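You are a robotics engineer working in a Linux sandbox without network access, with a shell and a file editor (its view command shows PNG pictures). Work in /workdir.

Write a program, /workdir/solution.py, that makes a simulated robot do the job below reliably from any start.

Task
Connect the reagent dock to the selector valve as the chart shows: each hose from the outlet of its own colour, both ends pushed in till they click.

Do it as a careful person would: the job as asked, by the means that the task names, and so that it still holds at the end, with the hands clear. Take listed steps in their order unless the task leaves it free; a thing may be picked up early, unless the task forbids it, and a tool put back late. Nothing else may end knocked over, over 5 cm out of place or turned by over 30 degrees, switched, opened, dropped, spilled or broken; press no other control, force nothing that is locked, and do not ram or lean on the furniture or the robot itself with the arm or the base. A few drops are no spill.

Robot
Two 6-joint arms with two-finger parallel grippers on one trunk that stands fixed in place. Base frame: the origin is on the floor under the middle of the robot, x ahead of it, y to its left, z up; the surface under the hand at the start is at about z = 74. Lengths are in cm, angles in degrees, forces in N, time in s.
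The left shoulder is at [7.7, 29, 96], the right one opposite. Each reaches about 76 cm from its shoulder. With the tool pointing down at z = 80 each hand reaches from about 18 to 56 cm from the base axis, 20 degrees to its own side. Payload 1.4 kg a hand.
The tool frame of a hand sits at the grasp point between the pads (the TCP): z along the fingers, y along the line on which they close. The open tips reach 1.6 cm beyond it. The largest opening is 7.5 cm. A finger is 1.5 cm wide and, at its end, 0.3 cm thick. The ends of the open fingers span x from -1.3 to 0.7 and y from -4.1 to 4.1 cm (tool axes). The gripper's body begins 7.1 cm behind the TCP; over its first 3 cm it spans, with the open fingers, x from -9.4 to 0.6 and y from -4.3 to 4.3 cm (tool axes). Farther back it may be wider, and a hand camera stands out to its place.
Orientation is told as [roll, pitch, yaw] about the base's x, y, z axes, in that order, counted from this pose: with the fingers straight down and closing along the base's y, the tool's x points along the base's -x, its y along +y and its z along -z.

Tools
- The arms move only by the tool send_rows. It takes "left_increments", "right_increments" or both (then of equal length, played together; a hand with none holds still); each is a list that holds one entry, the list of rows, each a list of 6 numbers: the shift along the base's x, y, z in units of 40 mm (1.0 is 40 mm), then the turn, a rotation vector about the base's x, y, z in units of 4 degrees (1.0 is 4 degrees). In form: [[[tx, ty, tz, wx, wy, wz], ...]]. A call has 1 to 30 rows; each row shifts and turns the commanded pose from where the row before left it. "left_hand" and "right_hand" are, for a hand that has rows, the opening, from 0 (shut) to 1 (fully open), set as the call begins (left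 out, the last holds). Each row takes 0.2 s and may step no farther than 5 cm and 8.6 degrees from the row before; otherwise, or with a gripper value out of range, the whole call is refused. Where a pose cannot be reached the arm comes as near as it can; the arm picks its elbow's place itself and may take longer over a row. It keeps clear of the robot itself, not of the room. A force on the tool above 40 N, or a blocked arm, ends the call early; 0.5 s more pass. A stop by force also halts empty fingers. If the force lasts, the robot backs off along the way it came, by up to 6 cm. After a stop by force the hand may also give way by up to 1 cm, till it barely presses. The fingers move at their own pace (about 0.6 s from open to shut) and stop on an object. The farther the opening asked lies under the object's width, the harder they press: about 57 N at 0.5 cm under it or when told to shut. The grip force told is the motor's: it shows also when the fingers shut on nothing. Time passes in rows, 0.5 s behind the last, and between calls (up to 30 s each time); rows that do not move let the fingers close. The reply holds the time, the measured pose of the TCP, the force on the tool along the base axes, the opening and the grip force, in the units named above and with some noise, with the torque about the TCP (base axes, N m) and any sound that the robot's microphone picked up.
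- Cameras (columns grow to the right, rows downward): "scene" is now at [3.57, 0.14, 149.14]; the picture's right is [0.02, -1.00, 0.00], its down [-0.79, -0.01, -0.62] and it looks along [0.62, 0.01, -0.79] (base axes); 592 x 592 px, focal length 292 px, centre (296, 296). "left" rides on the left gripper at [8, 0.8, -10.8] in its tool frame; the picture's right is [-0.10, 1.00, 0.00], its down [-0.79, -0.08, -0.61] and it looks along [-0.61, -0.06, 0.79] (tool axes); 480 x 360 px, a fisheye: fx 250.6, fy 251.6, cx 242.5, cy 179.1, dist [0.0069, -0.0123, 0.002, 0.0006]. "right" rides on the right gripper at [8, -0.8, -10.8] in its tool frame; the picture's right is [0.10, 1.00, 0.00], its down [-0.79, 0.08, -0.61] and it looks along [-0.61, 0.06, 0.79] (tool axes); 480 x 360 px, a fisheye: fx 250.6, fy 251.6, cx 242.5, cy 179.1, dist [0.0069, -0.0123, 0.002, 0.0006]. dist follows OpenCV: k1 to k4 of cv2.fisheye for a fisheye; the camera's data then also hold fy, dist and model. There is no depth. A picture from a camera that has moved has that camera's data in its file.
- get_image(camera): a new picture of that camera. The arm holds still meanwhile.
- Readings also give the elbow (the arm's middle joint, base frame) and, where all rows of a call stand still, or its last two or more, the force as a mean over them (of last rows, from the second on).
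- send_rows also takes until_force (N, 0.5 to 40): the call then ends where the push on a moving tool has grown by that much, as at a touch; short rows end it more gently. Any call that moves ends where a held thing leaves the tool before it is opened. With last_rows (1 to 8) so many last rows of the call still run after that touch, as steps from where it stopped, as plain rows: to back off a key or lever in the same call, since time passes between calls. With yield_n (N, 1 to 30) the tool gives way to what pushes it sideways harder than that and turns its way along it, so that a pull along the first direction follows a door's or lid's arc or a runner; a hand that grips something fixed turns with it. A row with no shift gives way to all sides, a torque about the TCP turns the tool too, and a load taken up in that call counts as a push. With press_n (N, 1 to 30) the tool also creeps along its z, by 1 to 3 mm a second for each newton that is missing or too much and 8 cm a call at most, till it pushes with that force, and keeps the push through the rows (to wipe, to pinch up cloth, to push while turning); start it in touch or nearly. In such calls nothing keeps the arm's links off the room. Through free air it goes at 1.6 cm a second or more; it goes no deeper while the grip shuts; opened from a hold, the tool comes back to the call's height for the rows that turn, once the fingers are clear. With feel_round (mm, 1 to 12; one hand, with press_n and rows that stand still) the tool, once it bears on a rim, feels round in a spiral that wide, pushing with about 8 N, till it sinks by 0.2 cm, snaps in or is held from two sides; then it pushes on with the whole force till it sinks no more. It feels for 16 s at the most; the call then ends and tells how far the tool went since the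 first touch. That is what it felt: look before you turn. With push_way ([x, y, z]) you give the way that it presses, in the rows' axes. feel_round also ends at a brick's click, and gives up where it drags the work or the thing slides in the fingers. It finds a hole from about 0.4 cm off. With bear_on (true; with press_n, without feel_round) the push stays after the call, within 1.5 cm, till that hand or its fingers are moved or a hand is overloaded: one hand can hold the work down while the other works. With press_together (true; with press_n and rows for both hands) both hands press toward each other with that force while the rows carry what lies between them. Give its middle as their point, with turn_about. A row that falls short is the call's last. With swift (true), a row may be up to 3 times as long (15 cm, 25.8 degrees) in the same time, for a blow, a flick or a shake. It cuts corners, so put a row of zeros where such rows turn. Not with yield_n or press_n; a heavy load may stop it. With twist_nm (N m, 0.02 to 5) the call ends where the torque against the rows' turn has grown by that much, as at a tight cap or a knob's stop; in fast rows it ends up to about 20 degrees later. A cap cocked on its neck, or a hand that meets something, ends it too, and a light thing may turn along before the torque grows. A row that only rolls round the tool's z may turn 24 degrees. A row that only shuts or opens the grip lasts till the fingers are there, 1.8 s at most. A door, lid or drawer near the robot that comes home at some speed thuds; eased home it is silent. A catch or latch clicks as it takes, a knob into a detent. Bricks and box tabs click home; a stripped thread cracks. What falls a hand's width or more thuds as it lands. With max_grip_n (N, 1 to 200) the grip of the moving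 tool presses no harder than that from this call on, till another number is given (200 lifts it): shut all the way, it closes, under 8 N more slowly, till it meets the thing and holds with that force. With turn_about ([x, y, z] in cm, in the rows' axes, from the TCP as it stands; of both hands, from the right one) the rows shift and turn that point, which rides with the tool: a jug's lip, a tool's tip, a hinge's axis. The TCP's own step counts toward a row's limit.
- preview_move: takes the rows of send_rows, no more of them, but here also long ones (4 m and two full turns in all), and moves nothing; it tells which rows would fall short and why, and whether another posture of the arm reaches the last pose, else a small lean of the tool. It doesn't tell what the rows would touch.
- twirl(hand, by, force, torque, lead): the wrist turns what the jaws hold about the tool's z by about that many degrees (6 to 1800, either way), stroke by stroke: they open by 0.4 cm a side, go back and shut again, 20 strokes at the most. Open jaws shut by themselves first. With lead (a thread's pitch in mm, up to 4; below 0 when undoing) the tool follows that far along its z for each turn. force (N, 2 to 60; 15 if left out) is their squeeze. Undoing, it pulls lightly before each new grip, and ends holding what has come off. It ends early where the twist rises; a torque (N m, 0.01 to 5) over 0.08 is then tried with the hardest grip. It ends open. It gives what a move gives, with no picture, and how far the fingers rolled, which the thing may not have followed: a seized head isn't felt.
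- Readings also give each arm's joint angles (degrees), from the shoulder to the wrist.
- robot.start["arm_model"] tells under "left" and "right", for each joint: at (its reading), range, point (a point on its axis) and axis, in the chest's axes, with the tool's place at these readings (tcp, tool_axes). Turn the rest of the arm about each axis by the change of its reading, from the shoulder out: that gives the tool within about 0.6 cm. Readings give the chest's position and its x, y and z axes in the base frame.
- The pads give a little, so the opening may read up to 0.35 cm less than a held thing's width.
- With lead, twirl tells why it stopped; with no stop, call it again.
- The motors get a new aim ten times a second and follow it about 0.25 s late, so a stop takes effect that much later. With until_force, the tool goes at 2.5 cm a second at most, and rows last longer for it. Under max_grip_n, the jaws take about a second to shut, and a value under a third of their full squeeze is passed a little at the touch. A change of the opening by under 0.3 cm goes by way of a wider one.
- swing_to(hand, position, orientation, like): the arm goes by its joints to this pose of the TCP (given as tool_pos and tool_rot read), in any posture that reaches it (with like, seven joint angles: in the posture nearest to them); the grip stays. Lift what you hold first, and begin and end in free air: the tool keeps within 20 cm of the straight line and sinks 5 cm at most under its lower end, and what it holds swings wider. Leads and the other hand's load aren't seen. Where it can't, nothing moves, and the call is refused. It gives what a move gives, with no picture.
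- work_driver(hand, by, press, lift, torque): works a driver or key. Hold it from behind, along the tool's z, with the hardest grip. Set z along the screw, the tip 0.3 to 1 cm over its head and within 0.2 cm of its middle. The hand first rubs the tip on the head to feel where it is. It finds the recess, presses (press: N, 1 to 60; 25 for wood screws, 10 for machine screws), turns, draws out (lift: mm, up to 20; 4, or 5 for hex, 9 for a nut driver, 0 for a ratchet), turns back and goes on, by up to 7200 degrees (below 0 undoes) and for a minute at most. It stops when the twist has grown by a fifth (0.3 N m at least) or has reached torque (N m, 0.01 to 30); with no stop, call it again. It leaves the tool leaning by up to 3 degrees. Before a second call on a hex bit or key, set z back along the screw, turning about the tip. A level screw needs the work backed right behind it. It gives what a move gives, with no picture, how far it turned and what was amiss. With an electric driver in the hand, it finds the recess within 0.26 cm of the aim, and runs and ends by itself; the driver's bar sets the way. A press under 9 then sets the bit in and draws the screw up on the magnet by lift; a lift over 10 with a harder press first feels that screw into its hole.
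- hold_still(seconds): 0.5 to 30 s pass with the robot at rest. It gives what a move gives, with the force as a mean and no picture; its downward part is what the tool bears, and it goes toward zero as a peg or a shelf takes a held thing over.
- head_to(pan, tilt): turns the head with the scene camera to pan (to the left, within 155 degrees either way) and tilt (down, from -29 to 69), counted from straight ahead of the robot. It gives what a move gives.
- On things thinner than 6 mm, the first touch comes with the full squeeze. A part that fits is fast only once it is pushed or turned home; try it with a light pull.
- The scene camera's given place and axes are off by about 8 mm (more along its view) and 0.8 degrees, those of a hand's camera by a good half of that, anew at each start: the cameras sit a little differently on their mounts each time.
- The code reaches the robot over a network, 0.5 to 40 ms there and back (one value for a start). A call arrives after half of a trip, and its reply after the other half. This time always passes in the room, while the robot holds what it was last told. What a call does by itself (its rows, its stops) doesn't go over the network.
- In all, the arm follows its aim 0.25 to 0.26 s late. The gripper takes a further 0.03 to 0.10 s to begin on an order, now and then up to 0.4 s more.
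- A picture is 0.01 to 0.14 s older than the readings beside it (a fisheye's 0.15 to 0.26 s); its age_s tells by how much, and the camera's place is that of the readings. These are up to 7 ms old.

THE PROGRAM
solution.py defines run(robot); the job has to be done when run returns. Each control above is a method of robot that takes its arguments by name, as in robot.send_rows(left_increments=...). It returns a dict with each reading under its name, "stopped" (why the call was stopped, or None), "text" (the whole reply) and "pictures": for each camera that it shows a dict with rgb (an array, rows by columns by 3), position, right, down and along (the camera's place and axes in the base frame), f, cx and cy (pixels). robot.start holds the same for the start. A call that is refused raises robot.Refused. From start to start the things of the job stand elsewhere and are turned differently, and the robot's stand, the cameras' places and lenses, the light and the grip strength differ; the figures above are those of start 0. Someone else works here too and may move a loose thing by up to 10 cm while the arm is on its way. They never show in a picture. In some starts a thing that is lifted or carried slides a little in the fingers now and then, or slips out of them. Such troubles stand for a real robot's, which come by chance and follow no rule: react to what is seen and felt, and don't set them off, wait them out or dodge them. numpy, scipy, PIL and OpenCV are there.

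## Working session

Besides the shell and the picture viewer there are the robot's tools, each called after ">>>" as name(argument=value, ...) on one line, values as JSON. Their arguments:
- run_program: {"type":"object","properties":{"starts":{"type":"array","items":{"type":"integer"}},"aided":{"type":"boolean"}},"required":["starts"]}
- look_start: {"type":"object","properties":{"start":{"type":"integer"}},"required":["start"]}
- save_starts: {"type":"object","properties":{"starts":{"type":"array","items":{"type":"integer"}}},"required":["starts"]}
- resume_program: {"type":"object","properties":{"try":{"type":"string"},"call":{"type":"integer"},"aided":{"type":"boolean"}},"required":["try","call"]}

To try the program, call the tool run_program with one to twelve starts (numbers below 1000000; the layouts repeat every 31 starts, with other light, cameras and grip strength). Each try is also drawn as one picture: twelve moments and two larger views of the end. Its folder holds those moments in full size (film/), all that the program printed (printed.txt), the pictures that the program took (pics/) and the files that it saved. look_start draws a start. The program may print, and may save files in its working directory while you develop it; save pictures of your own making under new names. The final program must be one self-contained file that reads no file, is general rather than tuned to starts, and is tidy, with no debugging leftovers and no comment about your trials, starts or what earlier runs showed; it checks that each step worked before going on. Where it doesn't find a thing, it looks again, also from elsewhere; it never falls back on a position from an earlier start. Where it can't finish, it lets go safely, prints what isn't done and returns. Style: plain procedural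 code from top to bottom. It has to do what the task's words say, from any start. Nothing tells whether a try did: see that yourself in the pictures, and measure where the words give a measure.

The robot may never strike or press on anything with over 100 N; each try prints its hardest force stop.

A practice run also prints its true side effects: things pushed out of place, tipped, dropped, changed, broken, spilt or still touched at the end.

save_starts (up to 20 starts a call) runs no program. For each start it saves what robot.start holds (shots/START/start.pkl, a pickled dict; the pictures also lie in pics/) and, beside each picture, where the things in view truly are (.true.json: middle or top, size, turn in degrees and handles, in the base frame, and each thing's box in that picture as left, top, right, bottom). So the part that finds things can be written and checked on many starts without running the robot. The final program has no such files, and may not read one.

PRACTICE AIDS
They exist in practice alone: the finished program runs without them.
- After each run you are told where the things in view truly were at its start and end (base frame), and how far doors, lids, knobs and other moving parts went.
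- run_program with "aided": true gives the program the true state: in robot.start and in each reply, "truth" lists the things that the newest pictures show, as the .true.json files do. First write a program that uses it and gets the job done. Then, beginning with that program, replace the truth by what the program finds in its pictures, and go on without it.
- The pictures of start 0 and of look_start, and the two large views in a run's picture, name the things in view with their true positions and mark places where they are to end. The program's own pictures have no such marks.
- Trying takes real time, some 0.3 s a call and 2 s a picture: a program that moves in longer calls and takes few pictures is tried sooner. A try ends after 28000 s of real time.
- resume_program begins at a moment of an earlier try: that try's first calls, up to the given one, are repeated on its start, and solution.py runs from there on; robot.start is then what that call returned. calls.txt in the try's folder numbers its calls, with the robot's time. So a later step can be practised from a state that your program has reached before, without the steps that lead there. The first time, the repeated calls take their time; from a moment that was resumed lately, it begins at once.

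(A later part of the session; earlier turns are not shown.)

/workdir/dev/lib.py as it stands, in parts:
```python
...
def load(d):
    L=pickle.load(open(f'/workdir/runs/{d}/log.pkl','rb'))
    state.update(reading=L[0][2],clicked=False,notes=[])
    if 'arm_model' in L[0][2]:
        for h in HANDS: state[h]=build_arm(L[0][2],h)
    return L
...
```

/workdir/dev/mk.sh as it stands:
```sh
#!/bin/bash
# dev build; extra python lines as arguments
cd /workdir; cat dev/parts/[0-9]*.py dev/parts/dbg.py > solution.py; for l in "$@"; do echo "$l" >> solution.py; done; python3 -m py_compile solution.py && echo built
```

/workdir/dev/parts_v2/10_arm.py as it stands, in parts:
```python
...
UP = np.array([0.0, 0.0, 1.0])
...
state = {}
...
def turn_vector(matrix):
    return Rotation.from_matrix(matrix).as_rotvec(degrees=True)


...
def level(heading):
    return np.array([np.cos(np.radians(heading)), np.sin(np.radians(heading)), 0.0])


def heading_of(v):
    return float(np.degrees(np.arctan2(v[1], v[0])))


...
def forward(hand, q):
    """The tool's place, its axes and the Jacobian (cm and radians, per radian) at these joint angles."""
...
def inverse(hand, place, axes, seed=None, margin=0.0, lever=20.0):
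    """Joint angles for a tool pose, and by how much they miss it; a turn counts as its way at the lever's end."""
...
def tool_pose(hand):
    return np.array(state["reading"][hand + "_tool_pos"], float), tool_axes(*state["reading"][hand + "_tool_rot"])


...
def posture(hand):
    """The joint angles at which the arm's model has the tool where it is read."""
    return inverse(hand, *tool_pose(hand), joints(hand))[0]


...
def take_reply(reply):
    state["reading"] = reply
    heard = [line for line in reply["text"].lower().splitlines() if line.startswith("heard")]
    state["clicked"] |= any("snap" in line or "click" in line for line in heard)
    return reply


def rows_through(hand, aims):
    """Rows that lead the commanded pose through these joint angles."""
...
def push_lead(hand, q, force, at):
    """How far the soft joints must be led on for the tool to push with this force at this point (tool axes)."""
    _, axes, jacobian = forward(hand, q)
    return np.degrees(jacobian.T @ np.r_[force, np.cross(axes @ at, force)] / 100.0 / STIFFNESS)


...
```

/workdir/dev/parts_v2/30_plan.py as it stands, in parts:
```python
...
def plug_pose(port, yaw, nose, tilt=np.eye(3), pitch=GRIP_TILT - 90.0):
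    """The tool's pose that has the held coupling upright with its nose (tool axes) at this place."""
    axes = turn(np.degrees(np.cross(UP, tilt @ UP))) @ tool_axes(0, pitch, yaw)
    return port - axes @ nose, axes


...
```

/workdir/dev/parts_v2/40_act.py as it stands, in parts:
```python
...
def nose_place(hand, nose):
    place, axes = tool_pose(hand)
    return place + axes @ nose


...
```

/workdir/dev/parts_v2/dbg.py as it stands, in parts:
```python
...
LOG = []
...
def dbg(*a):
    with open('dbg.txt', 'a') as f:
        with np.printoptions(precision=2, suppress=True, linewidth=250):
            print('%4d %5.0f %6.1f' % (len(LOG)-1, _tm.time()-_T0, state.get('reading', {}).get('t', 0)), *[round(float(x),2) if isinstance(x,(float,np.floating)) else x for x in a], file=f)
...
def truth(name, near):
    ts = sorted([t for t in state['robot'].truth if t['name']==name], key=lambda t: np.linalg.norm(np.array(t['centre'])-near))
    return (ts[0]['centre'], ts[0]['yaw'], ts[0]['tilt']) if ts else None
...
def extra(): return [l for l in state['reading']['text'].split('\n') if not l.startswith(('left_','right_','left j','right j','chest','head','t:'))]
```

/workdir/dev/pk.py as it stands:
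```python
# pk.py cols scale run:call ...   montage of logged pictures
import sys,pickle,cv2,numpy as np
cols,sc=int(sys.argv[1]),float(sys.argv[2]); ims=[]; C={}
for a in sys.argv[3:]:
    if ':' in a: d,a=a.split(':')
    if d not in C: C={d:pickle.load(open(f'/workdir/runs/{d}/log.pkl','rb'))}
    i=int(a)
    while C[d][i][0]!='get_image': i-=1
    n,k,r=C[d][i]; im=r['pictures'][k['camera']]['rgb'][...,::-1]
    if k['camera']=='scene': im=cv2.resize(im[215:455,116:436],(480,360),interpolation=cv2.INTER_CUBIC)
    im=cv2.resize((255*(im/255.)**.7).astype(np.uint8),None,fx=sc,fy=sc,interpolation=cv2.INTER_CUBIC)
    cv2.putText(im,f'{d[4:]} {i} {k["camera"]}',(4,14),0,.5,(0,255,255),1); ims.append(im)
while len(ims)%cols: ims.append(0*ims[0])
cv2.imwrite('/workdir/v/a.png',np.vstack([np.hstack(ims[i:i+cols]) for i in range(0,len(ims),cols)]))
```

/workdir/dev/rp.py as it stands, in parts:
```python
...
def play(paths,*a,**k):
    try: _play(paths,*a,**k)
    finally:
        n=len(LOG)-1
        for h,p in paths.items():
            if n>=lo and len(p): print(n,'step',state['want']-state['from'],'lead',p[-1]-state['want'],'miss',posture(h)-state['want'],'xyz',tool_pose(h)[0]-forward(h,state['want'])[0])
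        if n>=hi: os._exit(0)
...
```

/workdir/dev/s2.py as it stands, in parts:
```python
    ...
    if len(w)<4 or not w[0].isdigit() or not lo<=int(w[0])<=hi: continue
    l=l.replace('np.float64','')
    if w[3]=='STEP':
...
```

```bash
cd /workdir; f(){ awk -v a=$2 -v b=$3 '$1>=a && $1<=b' runs/035_start$1/dbg.txt | grep -E "wide|near|held|push|plugged" | sed -E 's/np.float64//g; s/array//g; s/ +/ /g; s/(0\.[0-9][0-9])[0-9]+/\1/g' | cut -d' ' -f2,5- | cut -c1-200; }; f 24 678 810; echo; f 22 344 495; echo; f 7 512 642; echo; f 26 473 610
```

```text
691 held [-0.43 -0.06 1.71] ahead 0.39 below 1.63 nose [1.98 0. 2.93] gap 1.21
696 wide None [0, 0]
698 wide (([58.75, 8.26, 80.24]), ([-6.42, 0.37, 0.32])) ((0.69), ([0.97, 0.81, 0.61, 0.78, 0.78]))
700 near None [0, 0] nose [56.04 8.88 83.32] true ([55.9, 9.1, 85.6], 158.0, 6)
703 near None [0, 0] nose [58.09 8.2 82.32] true ([57.9, 8.3, 84.6], 158.0, 5)
743 wide None [0, 0]
745 wide (([58.82, 8.26, 80.14]), ([-6.62, 0.18, 0.23])) ((0.57), ([0.56, 0.81, 0.53, 0.78, 0.81]))
748 near None [0, 0] nose [56.18 8.91 83.36] true ([56.1, 9.4, 85.4], 157.0, 7)
751 near None [0, 0] nose [58.43 8.41 82.39] true ([58.2, 8.7, 84.7], 156.0, 6)

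383 held [-0.5 -0.2 1.23] ahead 0.15 below 1.23 nose [ 1.88 -0.31 2.5 ] gap 1.22
388 wide (([51.53, -2.47, 81. ]), ([-6.04, -1.3 , 0.23])) ((0.79), ([1. , 1. , 1. , 0.78, 0.81]))
390 near (([51.22, -2.49, 81.16]), ([-6.07, -1.66, -0.79])) ((0.84), ([0.97, 1. , 0.94, 0.72, 0.75])) nose [49.21 -2.33 84.5 ] true ([49.8, -0.9, 85.8], 121.0, 3)
393 near (([51.15, -2.23, 81.11]), ([-5.93, -0.95, -0.81])) ((0.59), ([0.92, 0.83, 0.67, 0.33, 0.5 ])) nose [50.42 -2.54 83.16] true ([51.0, -1.2, 84.4], 121.0, 3)
400 push [50.3 -2.25 80.71] [-11.8, 6.8, 20.0] ([50.8, -1.0, 82.6], 122.0, 1) []
401 push [52.01 -2.48 80.49] [-12.7, 8.5, 23.6] ([52.3, -1.2, 82.6], 113.0, 11) []
429 wide (([51.43, -2.56, 80.82]), ([-6.06, -1.23, 0.51])) ((0.82), ([1. , 1. , 1. , 0.78, 0.81]))
432 near (([51.39, -2.1 , 81.32]), ([-5.96, -1.49, -0.3 ])) ((0.69), ([0.94, 0.89, 0.81, 0.64, 0.58])) nose [48.82 -2.29 83.67] true ([49.1, -1.1, 84.9], 107.0, 21)
435 near (([51.12, -2.21, 81.15]), ([-5.85, -1.07, -0.82])) ((0.60), ([0.94, 0.86, 0.47, 0.36, 0.58])) nose [50.67 -2.22 83.11] true ([51.1, -0.8, 84.5], 108.0, 20)

526 held [0.3 0.14 1.02] ahead 0.72 below 0.78 nose [2.72 0.14 2.23] gap 1.2
531 wide (([51.92, 29.8 , 77.42]), ([0.75, 5.86, 1.04])) ((0.60), ([0.83, 0.78, 0.89, 0.61, 0.56]))
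533 near (([52.18, 29.99, 77.62]), ([0.81, 5.55, 1.45])) ((0.67), ([0.81, 0.78, 0.92, 0.39, 0.56])) nose [49.69 29.79 81. ] true ([49.4, 29.5, 85.6], -169.0, 7)
536 near (([52.27, 29.97, 77.74]), ([0.53, 5.12, 0.96])) ((0.61), ([0.81, 0.81, 0.64, 0.31, 0.58])) nose [51.53 30.03 79.45] true ([51.2, 29.8, 84.1], -169.0, 6)
546 push [52.82 29.89 76.66] [-18.2, 0.1, 22.2] ([52.2, 29.8, 81.7], -166.0, 12) ['stops so far: 2']
547 push [53.62 29.68 76.07] [-24.5, 0.5, 26.8] ([52.5, 29.7, 81.7], -164.0, 21) ['stops so far: 2']
575 wide (([51.92, 29.84, 77.4 ]), ([0.74, 5.5 , 1.13])) ((0.62), ([0.81, 0.78, 0.86, 0.44, 0.83]))
577 near (([52.17, 29.75, 77.61]), ([0.63, 5.28, 1.03])) ((0.72), ([0.81, 0.81, 0.83, 0.39, 0.83])) nose [49.28 29.95 81.02] true ([48.6, 29.9, 85.8], -164.0, 20)
580 near (([52.25, 29.67, 77.74]), ([0.57, 5.16, 0.72])) ((0.65), ([0.78, 0.81, 0.64, 0.28, 0.81])) nose [51.02 29.8 78.81] true ([50.5, 29.8, 83.7], -163.0, 20)

487 held [0. 0.08 0.97] ahead 0.44 below 0.87 nose [2.41 0.1 2.19] gap 1.17
492 wide None [0, 0]
494 wide (([53.9 , 21.79, 77.97]), ([-0.89, 4.64, 1.14])) ((0.71), ([0.86, 0.89, 0.75, 0.61, 0.86]))
497 near (([54.56, 21.56, 78.2 ]), ([-1.02, 3.94, 0.6 ])) ((0.63), ([0.75, 0.86, 0.72, 0.19, 0.83])) nose [51.66 21.67 81.27] true ([51.4, 21.5, 85.3], -158.0, 5)
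500 near (([54.63, 21.76, 78.32]), ([-1.05, 4.55, 0.69])) ((0.57), ([0.75, 0.67, 0.78, 0.31, 0.67])) nose [54.15 21.68 80.15] true ([53.7, 21.3, 84.3], -159.0, 4)
511 push [54.79 22.02 77.32] [-18.5, 2.8, 22.5] ([54.5, 21.6, 81.7], -159.0, 6) []
512 push [55.19 21.99 76.93] [-25.7, 2.9, 28.6] ([54.6, 21.5, 81.6], -158.0, 11) []
525 push [54.77 21.98 77.34] [-16.8, 2.7, 23.9] ([54.5, 21.6, 81.7], -159.0, 8) []
526 push [54.92 21.99 76.73] [-23.5, 3.0, 29.2] ([54.6, 21.5, 81.7], -158.0, 11) []
538 push [54.83 21.99 77.36] [-16.7, 2.4, 23.5] ([54.5, 21.5, 81.8], -159.0, 10) []
539 push [55.02 21.99 76.74] [-23.9, 3.6, 27.7] ([54.6, 21.5, 81.7], -158.0, 14) []
544 wide (([54.28, 21.81, 78.06]), ([-0.86, 4.34, 1.2 ])) ((0.60), ([0.81, 0.78, 0.89, 0.42, 0.58]))
546 near (([54.5 , 21.71, 78.21]), ([-1.02, 4.01, 0.88])) ((0.68), ([0.86, 0.75, 0.92, 0.28, 0.67])) nose [51.55 22.01 81.46] true ([51.1, 21.7, 85.6], -159.0, 11)
549 near (([54.43, 21.62, 78.33]), ([-1.04, 4.07, 0.45])) ((0.62), ([0.78, 0.69, 0.64, 0.33, 0.69])) nose [53.96 21.65 80.13] true ([53.5, 21.4, 84.4], -159.0, 9)
559 push [55.04 21.96 77.36] [-16.2, 2.1, 23.9] ([54.6, 21.6, 81.9], -159.0, 12) []
560 push [55.38 22. 76.83] [-24.5, 2.7, 28.5] ([54.8, 21.6, 81.8], -158.0, 18) []
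```

```bash
cd /workdir; python3 dev/pk.py 2 1 035_start24:696 698 700 703
```

```text
(no output)
```

View /workdir/v/a.png

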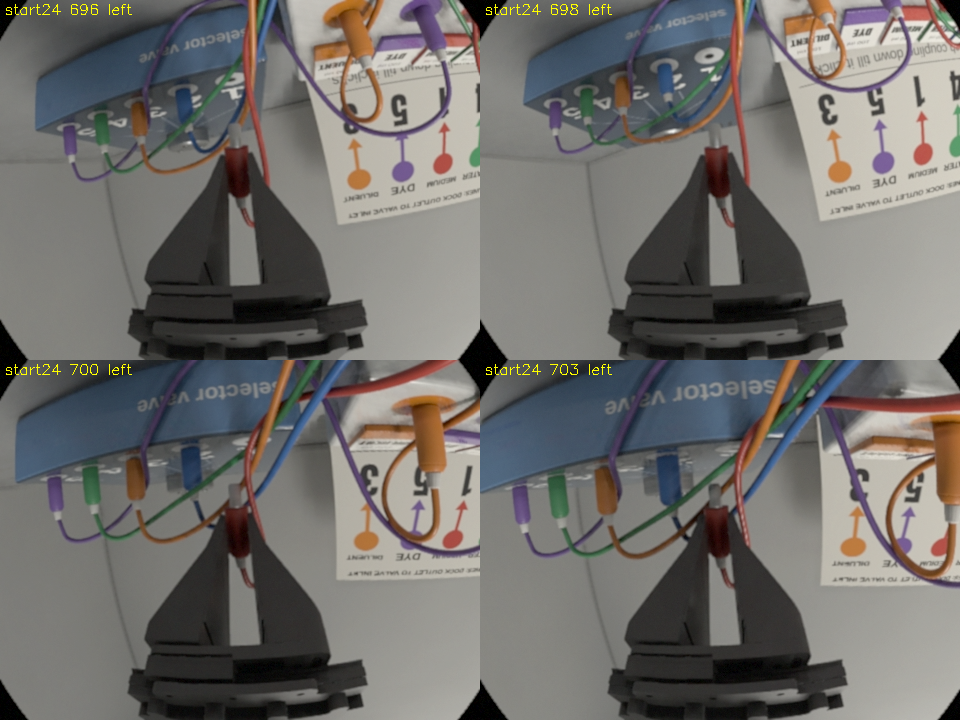

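```bash
cd /workdir; python3 - <<'E'
import re,glob,numpy as np
np.set_printoptions(precision=2,suppress=True,linewidth=200)
num=lambda s:[float(x) for x in re.findall(r'-?\d+\.?\d*(?:e-?\d+)?',s.replace('float64',''))]
A=[];B=[];M=[]
for f in sorted(glob.glob('runs/035*/dbg.txt')):
    looks=[];feels=0
    for l in open(f):
        w=l.split()
        if len(w)<5: continue
        if w[3]=='STEP': hand='left' if "'left'" in l else 'right'; dev=w[5]
        if w[3]=='wide': 
            if 'None' in w[4]: k=k+1 if looks==[] and prev=='wn' else 1; looks=[]; prev='wn'; continue
            n=num(l.split('wide')[1]); looks=[(n[:3],n[3:6])] if prev!='wn' else [None]; feels=0
        if w[3]=='near':
            if 'None' in w[4]: looks.append(None)
            else: n=num(l.split('near')[1]); looks.append((n[:3],n[3:6]))
            if len(looks)==2 and all(looks): A.append(np.r_[np.subtract(looks[1][0],looks[0][0]),looks[1][1]])
            if len(looks)==3 and all(looks[1:]): B.append(np.r_[np.subtract(looks[2][0],looks[1][0]),looks[2][1]])
        if w[3]=='feel' and w[4]=='0.0': feels+=1
        if w[3]=='plugged' and looks[-1]: M.append(np.r_[num(l.split('plugged')[1])[:2],0,looks[-1][1],feels,hand=='left'])
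        prev=w[3]
for name,X in (('wide>near1',A),('near1>near2',B),('near2>hole',M)):
    X=np.array(X); print(name,len(X),'rot mean/sd',X[:,3:6].mean(0),X[:,3:6].std(0))
    D=np.c_[np.radians(X[:,3:6]),np.ones(len(X))]
    for j in range(3 if name[-1]!='e' else 2):
        c=np.linalg.lstsq(D,X[:,j],rcond=None)[0]; print('  ','xyz'[j],c,'sd',X[:,j].std().round(2),'->',(X[:,j]-D@c).std().round(2))
print(np.bincount(np.array(M)[:,6].astype(int)))
E
```

```text
wide>near1 121 rot mean/sd [-0.51 -0.04  0.1 ] [2.87 2.31 1.44]
   x [-0.06  4.85  0.69 -0.12] sd 0.23 -> 0.11
   y [-1.75  0.17 -2.07  0.  ] sd 0.21 -> 0.18
   z [0.03 0.02 0.72 0.13] sd 0.12 -> 0.11
near1>near2 109 rot mean/sd [-0.46  0.19  0.24] [2.75 2.36 1.49]
   x [-0.08  1.12  0.24 -0.04] sd 0.13 -> 0.12
   y [-1.35  0.09 -0.74  0.02] sd 0.19 -> 0.18
   z [ 0.16  1.09 -0.39  0.01] sd 0.1 -> 0.08
near2>hole 101 rot mean/sd [-0.34  0.02  0.24] [2.7  2.22 1.51]
   x [ 0.27  2.97 -1.61 -0.28] sd 0.26 -> 0.23
   y [-2.09  0.91 -2.27 -0.01] sd 0.21 -> 0.17
[ 0  0 82  0  7  0 12]
```

```bash
cd /workdir; awk '$1>=558 && $1<=630' runs/035_start24/dbg.txt | grep -E "push|ease|plugged" | cut -c1-170; python3 - <<'E'
import pickle,numpy as np
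L=pickle.load(open('/workdir/runs/035_start24/log.pkl','rb'))
last=None
for i,(n,k,r) in enumerate(L):
    if i<600: continue
    for t in r.get('truth',[]):
        if t['name']=='orange coupling' and t['centre'][1]<10:
            v=(t['centre'],t['tilt'])
            if v!=last: print(i,*v,end='; '); last=v
    if 'heard' in r.get('text',''): print(i,[l for l in r['text'].split('\n') if 'heard' in l],end=' ')
E
ls runs/035_start24; tail -c 1500 runs/035_start24/printed.txt
```

```text
 622  2413  810.5     push [56.49  1.34 78.7 ] [-15.5, 6.0, 22.5] ([56.6, 1.4, 81.7], -129.0, 4) ['stops so far: 4, the hardest at 40 N']
 623  2422  812.6     push [56.6   1.33 78.37] [-22.3, 8.7, 28.9] ([56.5, 1.4, 81.5], -128.0, 5) ['heard: snap', 'stops so far: 4, the hardest at 40 N']
 624  2426  813.5     ease [56.67  1.26 79.02] [-5.2, 1.4, 4.9] ([56.5, 1.4, 81.5], -127.0, 5)
 624  2426  813.5   plugged [-0.2   0.71] [-0.4   0.38]
600 [55.5, 1.5, 82.7] 4; 603 [55.6, 1.4, 82.7] 4; 604 [55.8, 1.3, 82.7] 4; 605 [56.1, 1.2, 82.7] 4; 606 [56.2, 1.1, 82.7] 4; 607 [56.4, 1.1, 82.7] 4; 608 [56.7, 0.9, 82.7] 4; 609 [56.8, 0.9, 82.7] 4; 610 [57.1, 0.8, 82.7] 4; 612 [55.9, 1.6, 82.7] 4; 613 [55.6, 1.7, 82.7] 4; 614 [55.6, 1.8, 82.7] 3; 616 [55.7, 1.7, 82.7] 4; 617 [56.0, 1.6, 82.6] 4; 618 [56.0, 1.5, 82.6] 5; 619 [56.3, 1.4, 82.6] 4; 620 [56.6, 1.5, 82.3] 5; 621 [56.6, 1.5, 82.2] 5; 622 [56.6, 1.4, 81.7] 4; 623 [56.5, 1.4, 81.5] 5; 623 ['heard: snap'] 625 [56.4, 1.4, 81.5] 4; 642 [56.4, 1.5, 81.6] 3; 643 [56.4, 1.5, 81.6] 2; 701 [56.4, 1.5, 81.6] 1; 707 [56.4, 1.5, 81.6] 0; 710 [56.4, 1.6, 81.6] 1; 711 [56.4, 1.6, 81.6] 2; 758 [56.4, 1.6, 81.6] 1; 816 [56.4, 1.5, 81.6] 1; calls.txt
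dbg.txt
film
film.png
log.pkl
pics
printed.txt
solution.py
Trying again: the arm was stopped: stopped in row 3 (left hand): the force on the tool passed its limit at 40 N (the readings are from after the stop); the commanded pose is now the measured one
Trying again: the arm was stopped: stopped in row 4 (left hand): the force on the tool passed its limit at 40 N (the readings are from after the stop); the commanded pose is now the measured one
Trying again: the arm was stopped: stopped in row 4 (left hand): the force on the tool passed its limit at 40 N (the readings are from after the stop); the commanded pose is now the measured one
Trying again: the arm was stopped: stopped in row 4 (left hand): the force on the tool passed its limit at 40 N (the readings are from after the stop); the commanded pose is now the measured one
Trying again: the orange coupling sits badly in the fingers
Trying again: the red coupling did not click into the valve
Not done: the red hose is not in the valve.
```

```bash
cd /workdir; python3 - <<'E'
import pickle,numpy as np,glob,re,collections
C=collections.Counter()
for d in sorted(glob.glob('runs/035*')):
    L=pickle.load(open(d+'/log.pkl','rb'))
    ev=[];p=0
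    for l in open(d+'/dbg.txt'):
        w=l.split()
        if len(w)<5: continue
        if w[3]=='STEP': col=w[4]
        if w[3]=='ease': e=[float(x) for x in re.findall(r'-?\d+\.?\d*',l[l.index('(['):])]
        if w[3]=='push': p+=1
        if w[3]=='feel': p=0
        if w[3]=='plugged': ev.append((int(w[0]),col,e,p))
    for i,col,e,p in ev:
        zs=[(t['centre'][2],t['tilt']) for n,k,r in L[i:] for t in r.get('truth',[]) if t['name']==col+' coupling' and np.hypot(*np.subtract(t['centre'],e[:3])[:2])<1.2 and t['centre'][2]>80]
        zs=np.array(zs); C[(p,e[2],zs[:,0].max(),zs[-1,0])]+=1
        if zs[:,0].max()>81.45: print(d[5:],i,col,p,e[2:],'later tilt',zs[-1,1],zs[len(zs)//2:,1].max())
for k in sorted(C): print(tuple(map(float,k)),C[k])
E
```

```text
035_start24 624 orange 2 [81.5, -127.0, 5.0] later tilt 1.0 2.0
(0.0, 81.4, 81.4, 81.4) 1
(1.0, 81.3, 81.3, 81.3) 1
(1.0, 81.3, 81.4, 81.3) 1
(1.0, 81.3, 81.4, 81.4) 18
(1.0, 81.4, 81.4, 81.4) 92
(2.0, 81.4, 81.4, 81.4) 2
(2.0, 81.5, 81.6, 81.6) 1
```

```bash
cd /workdir; python3 - <<'E'
import sys; sys.path.insert(0,'dev')
exec(open('dev/lib.py').read())
for d in ('035_start7','035_start26','035_start24'):
    L=load(d)
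    for i,(n,k,r) in enumerate(L):
        if k.get('press_n')==21.0:
            h='left' if 'left_increments' in k else 'right'
            js=[i-2,i-1,i]+([i+1] if 'press_n' in L[i+1][1] else [])
            state['reading']=L[i-2][2]; p0,a0=tool_pose(h); q=posture(h)
            yaw=heading_of(a0[:,2]); nose=np.array([2.4,0,2.2]); n0=p0+a0@nose
            ld=push_lead(h,q,-10*UP,nose); p1,a1,_=forward(h,q+ld); dn=p1+a1@nose-n0
            s=''
            for j in js[1:]:
                state['reading']=L[j][2]; p,a=tool_pose(h)
                s+=' | %4.1f %s F%s'%(turn_vector(a@a0.T)@level(yaw+90),np.array([(p+a@nose-n0)@level(yaw),(p+a@nose-n0)[2]]).round(1),np.array(L[j][2][h+'_force'])[[0,2]].round())+('*' if 'snap' in L[j][2]['text'] else '')
            print(d[9:],i,h[0],'10N: %.1f %.1f %.1f rot %.0f'%(dn@level(yaw),dn@level(yaw+90),dn[2],turn_vector(a1@a0.T)@level(yaw+90)),s)
E
```

```text
7 200 r 10N: -4.6 -3.5 -6.5 rot 12  |  0.3 [-0.1 -0.4] F[0. 9.] | -2.2 [-0.1 -1.2] F[-13.  22.]*
7 243 l 10N: -6.6 -1.7 -6.1 rot 15  | -0.1 [-0.1 -0.1] F[3. 9.] | -2.6 [ 0.2 -1.1] F[-20.  25.]*
7 284 l 10N: -6.9 0.9 -6.1 rot 16  | -0.4 [-0.1 -0. ] F[2. 7.] | -2.9 [ 0.2 -0.9] F[-17.  23.]*
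7 353 r 10N: -4.3 -3.6 -6.7 rot 11  | -0.6 [-0.2 -0.3] F[3. 7.] | -3.0 [-0.1 -1.2] F[-10.  20.]*
7 396 r 10N: -4.1 -3.6 -6.9 rot 11  | -1.1 [-0.2 -0.3] F[3. 8.] | -3.2 [-0.2 -1. ] F[-10.  20.]*
7 438 l 10N: -6.2 -2.3 -6.1 rot 14  |  0.2 [-0.2 -0.3] F[2. 7.] | -2.1 [ 0.1 -1.1] F[-18.  23.]*
7 505 r 10N: -4.0 -3.7 -7.5 rot 11  | -0.0 [-0.2 -0.4] F[1. 6.] | -2.5 [-0.1 -1.4] F[-11.  18.]*
7 546 l 10N: -6.9 -1.0 -6.2 rot 16  |  0.2 [-0.1 -0. ] F[0. 7.] | -2.5 [ 0.5 -0.9] F[-18.  22.] | -5.8 [ 1.3 -1.5] F[-24.  27.]
7 689 l 10N: -6.9 -1.0 -6.2 rot 16  |  0.2 [-0.1 -0. ] F[1. 6.] | -1.6 [ 0.1 -1. ] F[-19.  24.]*
7 777 l 10N: -7.0 -0.2 -6.2 rot 16  |  0.2 [-0.1 -0.1] F[1. 5.] | -2.4 [ 0.5 -1.3] F[-16.  23.]*
7 948 r 10N: -4.7 -3.4 -6.2 rot 12  | -0.0 [-0.1 -0.1] F[2. 8.] | -2.3 [ 0.1 -1.1] F[-12.  22.]*
26 47 r 10N: -6.1 -2.6 -6.9 rot 15  | -0.3 [-0.1 -0.1] F[3. 7.] | -2.0 [ 0.  -1.2] F[-14.  22.]*
26 100 l 10N: -7.2 0.2 -6.7 rot 16  | -0.1 [-0.1 -0. ] F[5. 6.] | -2.4 [ 0.1 -1.2] F[-20.  24.]*
26 139 r 10N: -6.5 -2.2 -6.9 rot 16  | -0.8 [-0.1 -0.3] F[4. 8.] | -3.1 [ 0.2 -1.2] F[-15.  23.]*
26 276 r 10N: -5.8 -3.0 -7.0 rot 14  | -0.4 [-0.2 -0.1] F[2. 8.] | -2.5 [ 0.1 -0.9] F[-13.  22.]*
26 319 l 10N: -6.6 2.2 -6.8 rot 15  |  0.1 [-0.1 -0.3] F[-1.  7.] | -1.3 [ 0.  -1.1] F[-17.  24.]*
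26 384 r 10N: -5.5 -3.2 -7.2 rot 14  | -0.4 [-0.1 -0.1] F[3. 6.] | -2.5 [ 0.  -1.2] F[-12.  20.]*
26 425 l 10N: -7.1 -0.8 -6.7 rot 16  |  0.2 [-0.1 -0.1] F[-0.  7.] | -1.3 [ 0.1 -1.2] F[-19.  23.]*
26 466 r 10N: -5.2 -3.5 -7.4 rot 13  | -0.3 [-0.2 -0.2] F[2. 7.] | -3.1 [ 0.  -1.2] F[-13.  20.]*
26 511 l 10N: -7.1 0.9 -6.8 rot 16  |  0.2 [-0.1 -0.1] F[-0.  8.] | -1.1 [ 0.1 -0.8] F[-18.  22.] | -3.0 [ 0.5 -1.2] F[-26.  29.]
26 525 l 10N: -7.1 0.7 -6.7 rot 16  |  0.0 [-0.1 -0.1] F[-1. 10.] | -1.1 [ 0.  -0.6] F[-17.  24.] | -2.2 [ 0.2 -1.2] F[-24.  29.]
26 538 l 10N: -7.1 1.0 -6.7 rot 16  |  0.2 [-0.  -0.1] F[-4.  9.] | -0.2 [ 0.1 -0.6] F[-17.  24.] | -1.1 [ 0.3 -1.3] F[-24.  28.]
26 559 l 10N: -7.1 0.9 -6.8 rot 16  |  0.2 [-0.1 -0.1] F[-3. 10.] | -0.4 [ 0.1 -0.6] F[-16.  24.] | -1.8 [ 0.4 -1.2] F[-24.  28.]
26 682 l 10N: -7.1 0.9 -6.7 rot 16  |  0.1 [-0.1 -0. ] F[0. 5.] | -0.8 [-0. -1.] F[-19.  24.]*
24 81 l 10N: -7.1 0.1 -7.1 rot 17  | -0.7 [-0.1 -0.1] F[4. 6.] | -3.5 [ 0.3 -1. ] F[-16.  24.]*
24 133 r 10N: -4.2 -3.7 -6.4 rot 11  | -0.8 [-0.  -0.3] F[4. 6.] | -2.8 [ 0.1 -1.2] F[-11.  21.]*
24 225 r 10N: -4.2 -3.7 -6.9 rot 11  | -0.9 [-0.1 -0.3] F[4. 7.] | -2.7 [-0.1 -1. ] F[-10.  20.]*
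24 277 l 10N: -6.6 -1.6 -7.1 rot 16  |  0.0 [-0.1 -0.1] F[3. 7.] | -2.2 [ 0.2 -1.3] F[-17.  22.]*
24 316 l 10N: -7.0 -0.8 -7.2 rot 17  |  0.0 [-0.1 -0.2] F[6. 5.] | -2.6 [ 0.3 -1.2] F[-13.  23.]*
24 416 l 10N: -7.5 0.9 -8.5 rot 18  | -0.3 [-0.  -0.1] F[6. 5.] | -0.8 [ 0.  -1.3] F[-15.  21.]*
24 468 l 10N: -6.2 -2.3 -7.0 rot 15  |  0.1 [-0.1 -0.1] F[3. 8.] | -1.7 [ 0.2 -1.1] F[-13.  23.]*
24 551 l 10N: -7.1 0.9 -7.2 rot 17  |  0.1 [-0.1 -0.1] F[4. 6.] | -3.0 [ 0.4 -1.3] F[-16.  23.]*
24 622 l 10N: -7.4 1.5 -8.7 rot 18  | -0.2 [-0.1 -0. ] F[3. 6.] | -1.0 [ 0. -1.] F[-16.  22.] | -1.8 [ 0.1 -1.3] F[-22.  29.]*
```

```bash
cd /workdir; cat > dev/x5.py <<'E'
REPLAY=('runs/035_start26',99)
_old_push=push_home
def push_home(hand, yaw, nose, tilt):
    if len(LOG)<90: return _old_push(hand,yaw,nose,tilt)
    place, axes = plug_pose(nose_place(hand, nose), yaw, nose, tilt)
    q, _ = inverse(hand, place, axes, posture(hand))
    push = push_lead(hand, q, -11.0 * UP, nose)
    push *= min(1.0, 6.5 / np.linalg.norm(forward(hand, q + push)[0] - place))
    play({hand: [q + part * push for part in (0.75, 1.0)]})
    for force in (14.0, 18.0, 22.0):
        aims = [state[hand]['aim'] + part * push for part in np.linspace(0.1, 0.6, 6)]
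        rows = rows_through(hand, aims) + [[0.0] * 6] * 2
        state[hand]['aim'] = aims[-1]
        take_reply(state["robot"].send_rows(**{hand + "_increments": [rows]}, press_n=force, push_way=[0.0, 0.0, -1.0]))
        dbg('    push', nose_place(hand, nose), turn_vector(tool_pose(hand)[1]@axes.T), state['reading'][hand + '_force'], truth(state['colour'] + ' coupling', place), extra())  # DBG
        if state["reading"]["stopped"] or state['clicked']: break
    for _ in range(3):
        if state["reading"]["stopped"]:
            break
        take_reply(state["robot"].send_rows(**{hand + "_increments": [[[0.0, 0.0, -0.1, 0.0, 0.0, 0.0]] * 10]}, until_force=0.5))
    state[hand]["aim"] = posture(hand)
    dbg('    ease', nose_place(hand, nose), state['reading'][hand + '_force'], truth(state['colour'] + ' coupling', place),extra())  # DBG
_c=connect_one
def connect_one():
    return len(LOG)<130 and _c()
E
dev/mk.sh "$(cat dev/x5.py)"
```

```text
built
```

>>> resume_program(try="035_start26", call=99, aided=true)

```text
start 26: the program ran to its end; ended at 236 s after 69 calls; force stops 0; side effects: none; picture: runs/036_start26/film.png
truly, at the start (base frame, cm): blue hose middle [37.3, 7.3, 74.4]; blue coupling middle [37.0, 34.5, 74.7], turned 1.0 degrees; blue coupling middle [43.3, -18.5, 75.1], turned 30.0 degrees; green hose middle [43.5, 3.0, 74.2]; green coupling middle [43.8, 30.3, 74.7], turned 1.0 degrees; green coupling middle [43.8, -24.2, 74.7], turned 7.0 degrees; red hose middle [31.4, 3.8, 74.3]; red coupling middle [32.6, 31.1, 74.7], turned -1.0 degrees; red coupling middle [30.6, -23.4, 74.6], turned -2.0 degrees; purple hose middle [41.5, -3.8, 74.3]; purple coupling middle [47.1, 21.8, 74.7], turned 13.0 degrees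; purple coupling middle [35.1, -29.8, 74.6], turned -4.0 degrees; orange hose middle [41.8, -7.3, 74.4]; orange coupling middle [40.8, 20.0, 74.7], turned 1.0 degrees; orange coupling middle [43.8, -34.4, 74.6], turned 4.0 degrees; reagent dock middle [58.5, 21.4, 77.3], turned -92.0 degrees
truly, at the end (base frame, cm): blue hose middle [40.2, 7.6, 74.5]; blue coupling middle [36.5, 34.5, 74.6], turned 180.0 degrees; blue coupling middle [41.4, -19.2, 74.6], turned 170.0 degrees; green hose middle [52.3, 7.0, 81.8]; green coupling middle [54.4, 26.7, 81.4], turned -161.0 degrees; green coupling middle [53.9, -13.9, 81.4], turned -162.0 degrees; red hose middle [31.4, 3.8, 74.3]; red coupling middle [32.6, 31.1, 74.7], turned -1.0 degrees; red coupling middle [30.6, -23.4, 74.6], turned -2.0 degrees; purple hose middle [48.3, -3.4, 78.6]; purple coupling middle [50.9, 18.5, 74.9], turned 169.0 degrees; purple coupling middle [53.7, -18.2, 81.4], turned 154.0 degrees; orange hose middle [42.8, -7.2, 74.3]; orange coupling middle [40.8, 20.0, 74.6], turned 2.0 degrees; orange coupling middle [43.9, -34.5, 74.6], turned 2.0 degrees; head block middle [35.0, 57.6, 74.7], turned -90.0 degrees
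Not done: the blue hose is not in the dock.
Not done: the blue hose is not in the valve.
Not done: the red hose is not in the dock.
Not done: the red hose is not in the valve.
Not done: the purple hose is not in the dock.
Not done: the orange hose is not in the dock.
Not done: the orange hose is not in the valve.
```

```bash
cd /workdir; grep -E "push|ease|plugged|TROUB" runs/036_start26/dbg.txt | cut -c1-190
```

```text
  47   132   63.6     push [ 54.26 -13.87  78.52] [-14.0, -2.6, 22.3] ([53.9, -13.9, 81.3], -162.0, 1) ['heard: snap']
  48   132   64.5     ease [ 54.42 -13.88  78.93] [-3.3, 0.4, 2.7] ([54.0, -13.9, 81.4], -162.0, 1)
  48   132   64.5   plugged [ 0.06 -0.07] [-0.02 -0.05]
 100   151  149.6     push [54.5  27.14 76.87] [ 0.34 -0.06  0.43] [-6.7, -0.9, 18.1] ([54.4, 26.8, 81.4], -161.0, 1) ['heard: snap']
 101   153  150.6     ease [54.82 27.02 77.16] [-2.9, 0.2, 0.9] ([54.4, 26.8, 81.3], -161.0, 0) ["stopped in row 2 (left hand): the force on the tool changed by as much as was asked; the com
 101   153  150.6   plugged [-0.29  0.39] [-0.29  0.3 ]
 161   249  225.6     push [ 53.42 -18.05  78.42] [-0.43 -0.18  0.56] [-4.4, -0.8, 17.9] ([53.7, -18.2, 81.4], 154.0, 2) ['heard: snap']
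 162   250  226.5     ease [ 53.69 -18.09  78.87] [-3.4, -0.3, 3.3] ([53.7, -18.2, 81.4], 154.0, 2) ["stopped in row 2 (right hand): the force on the tool changed by as much as was asked; th
 162   250  226.5   plugged [-0.58 -0.3 ] [-0.27 -0.16]
```

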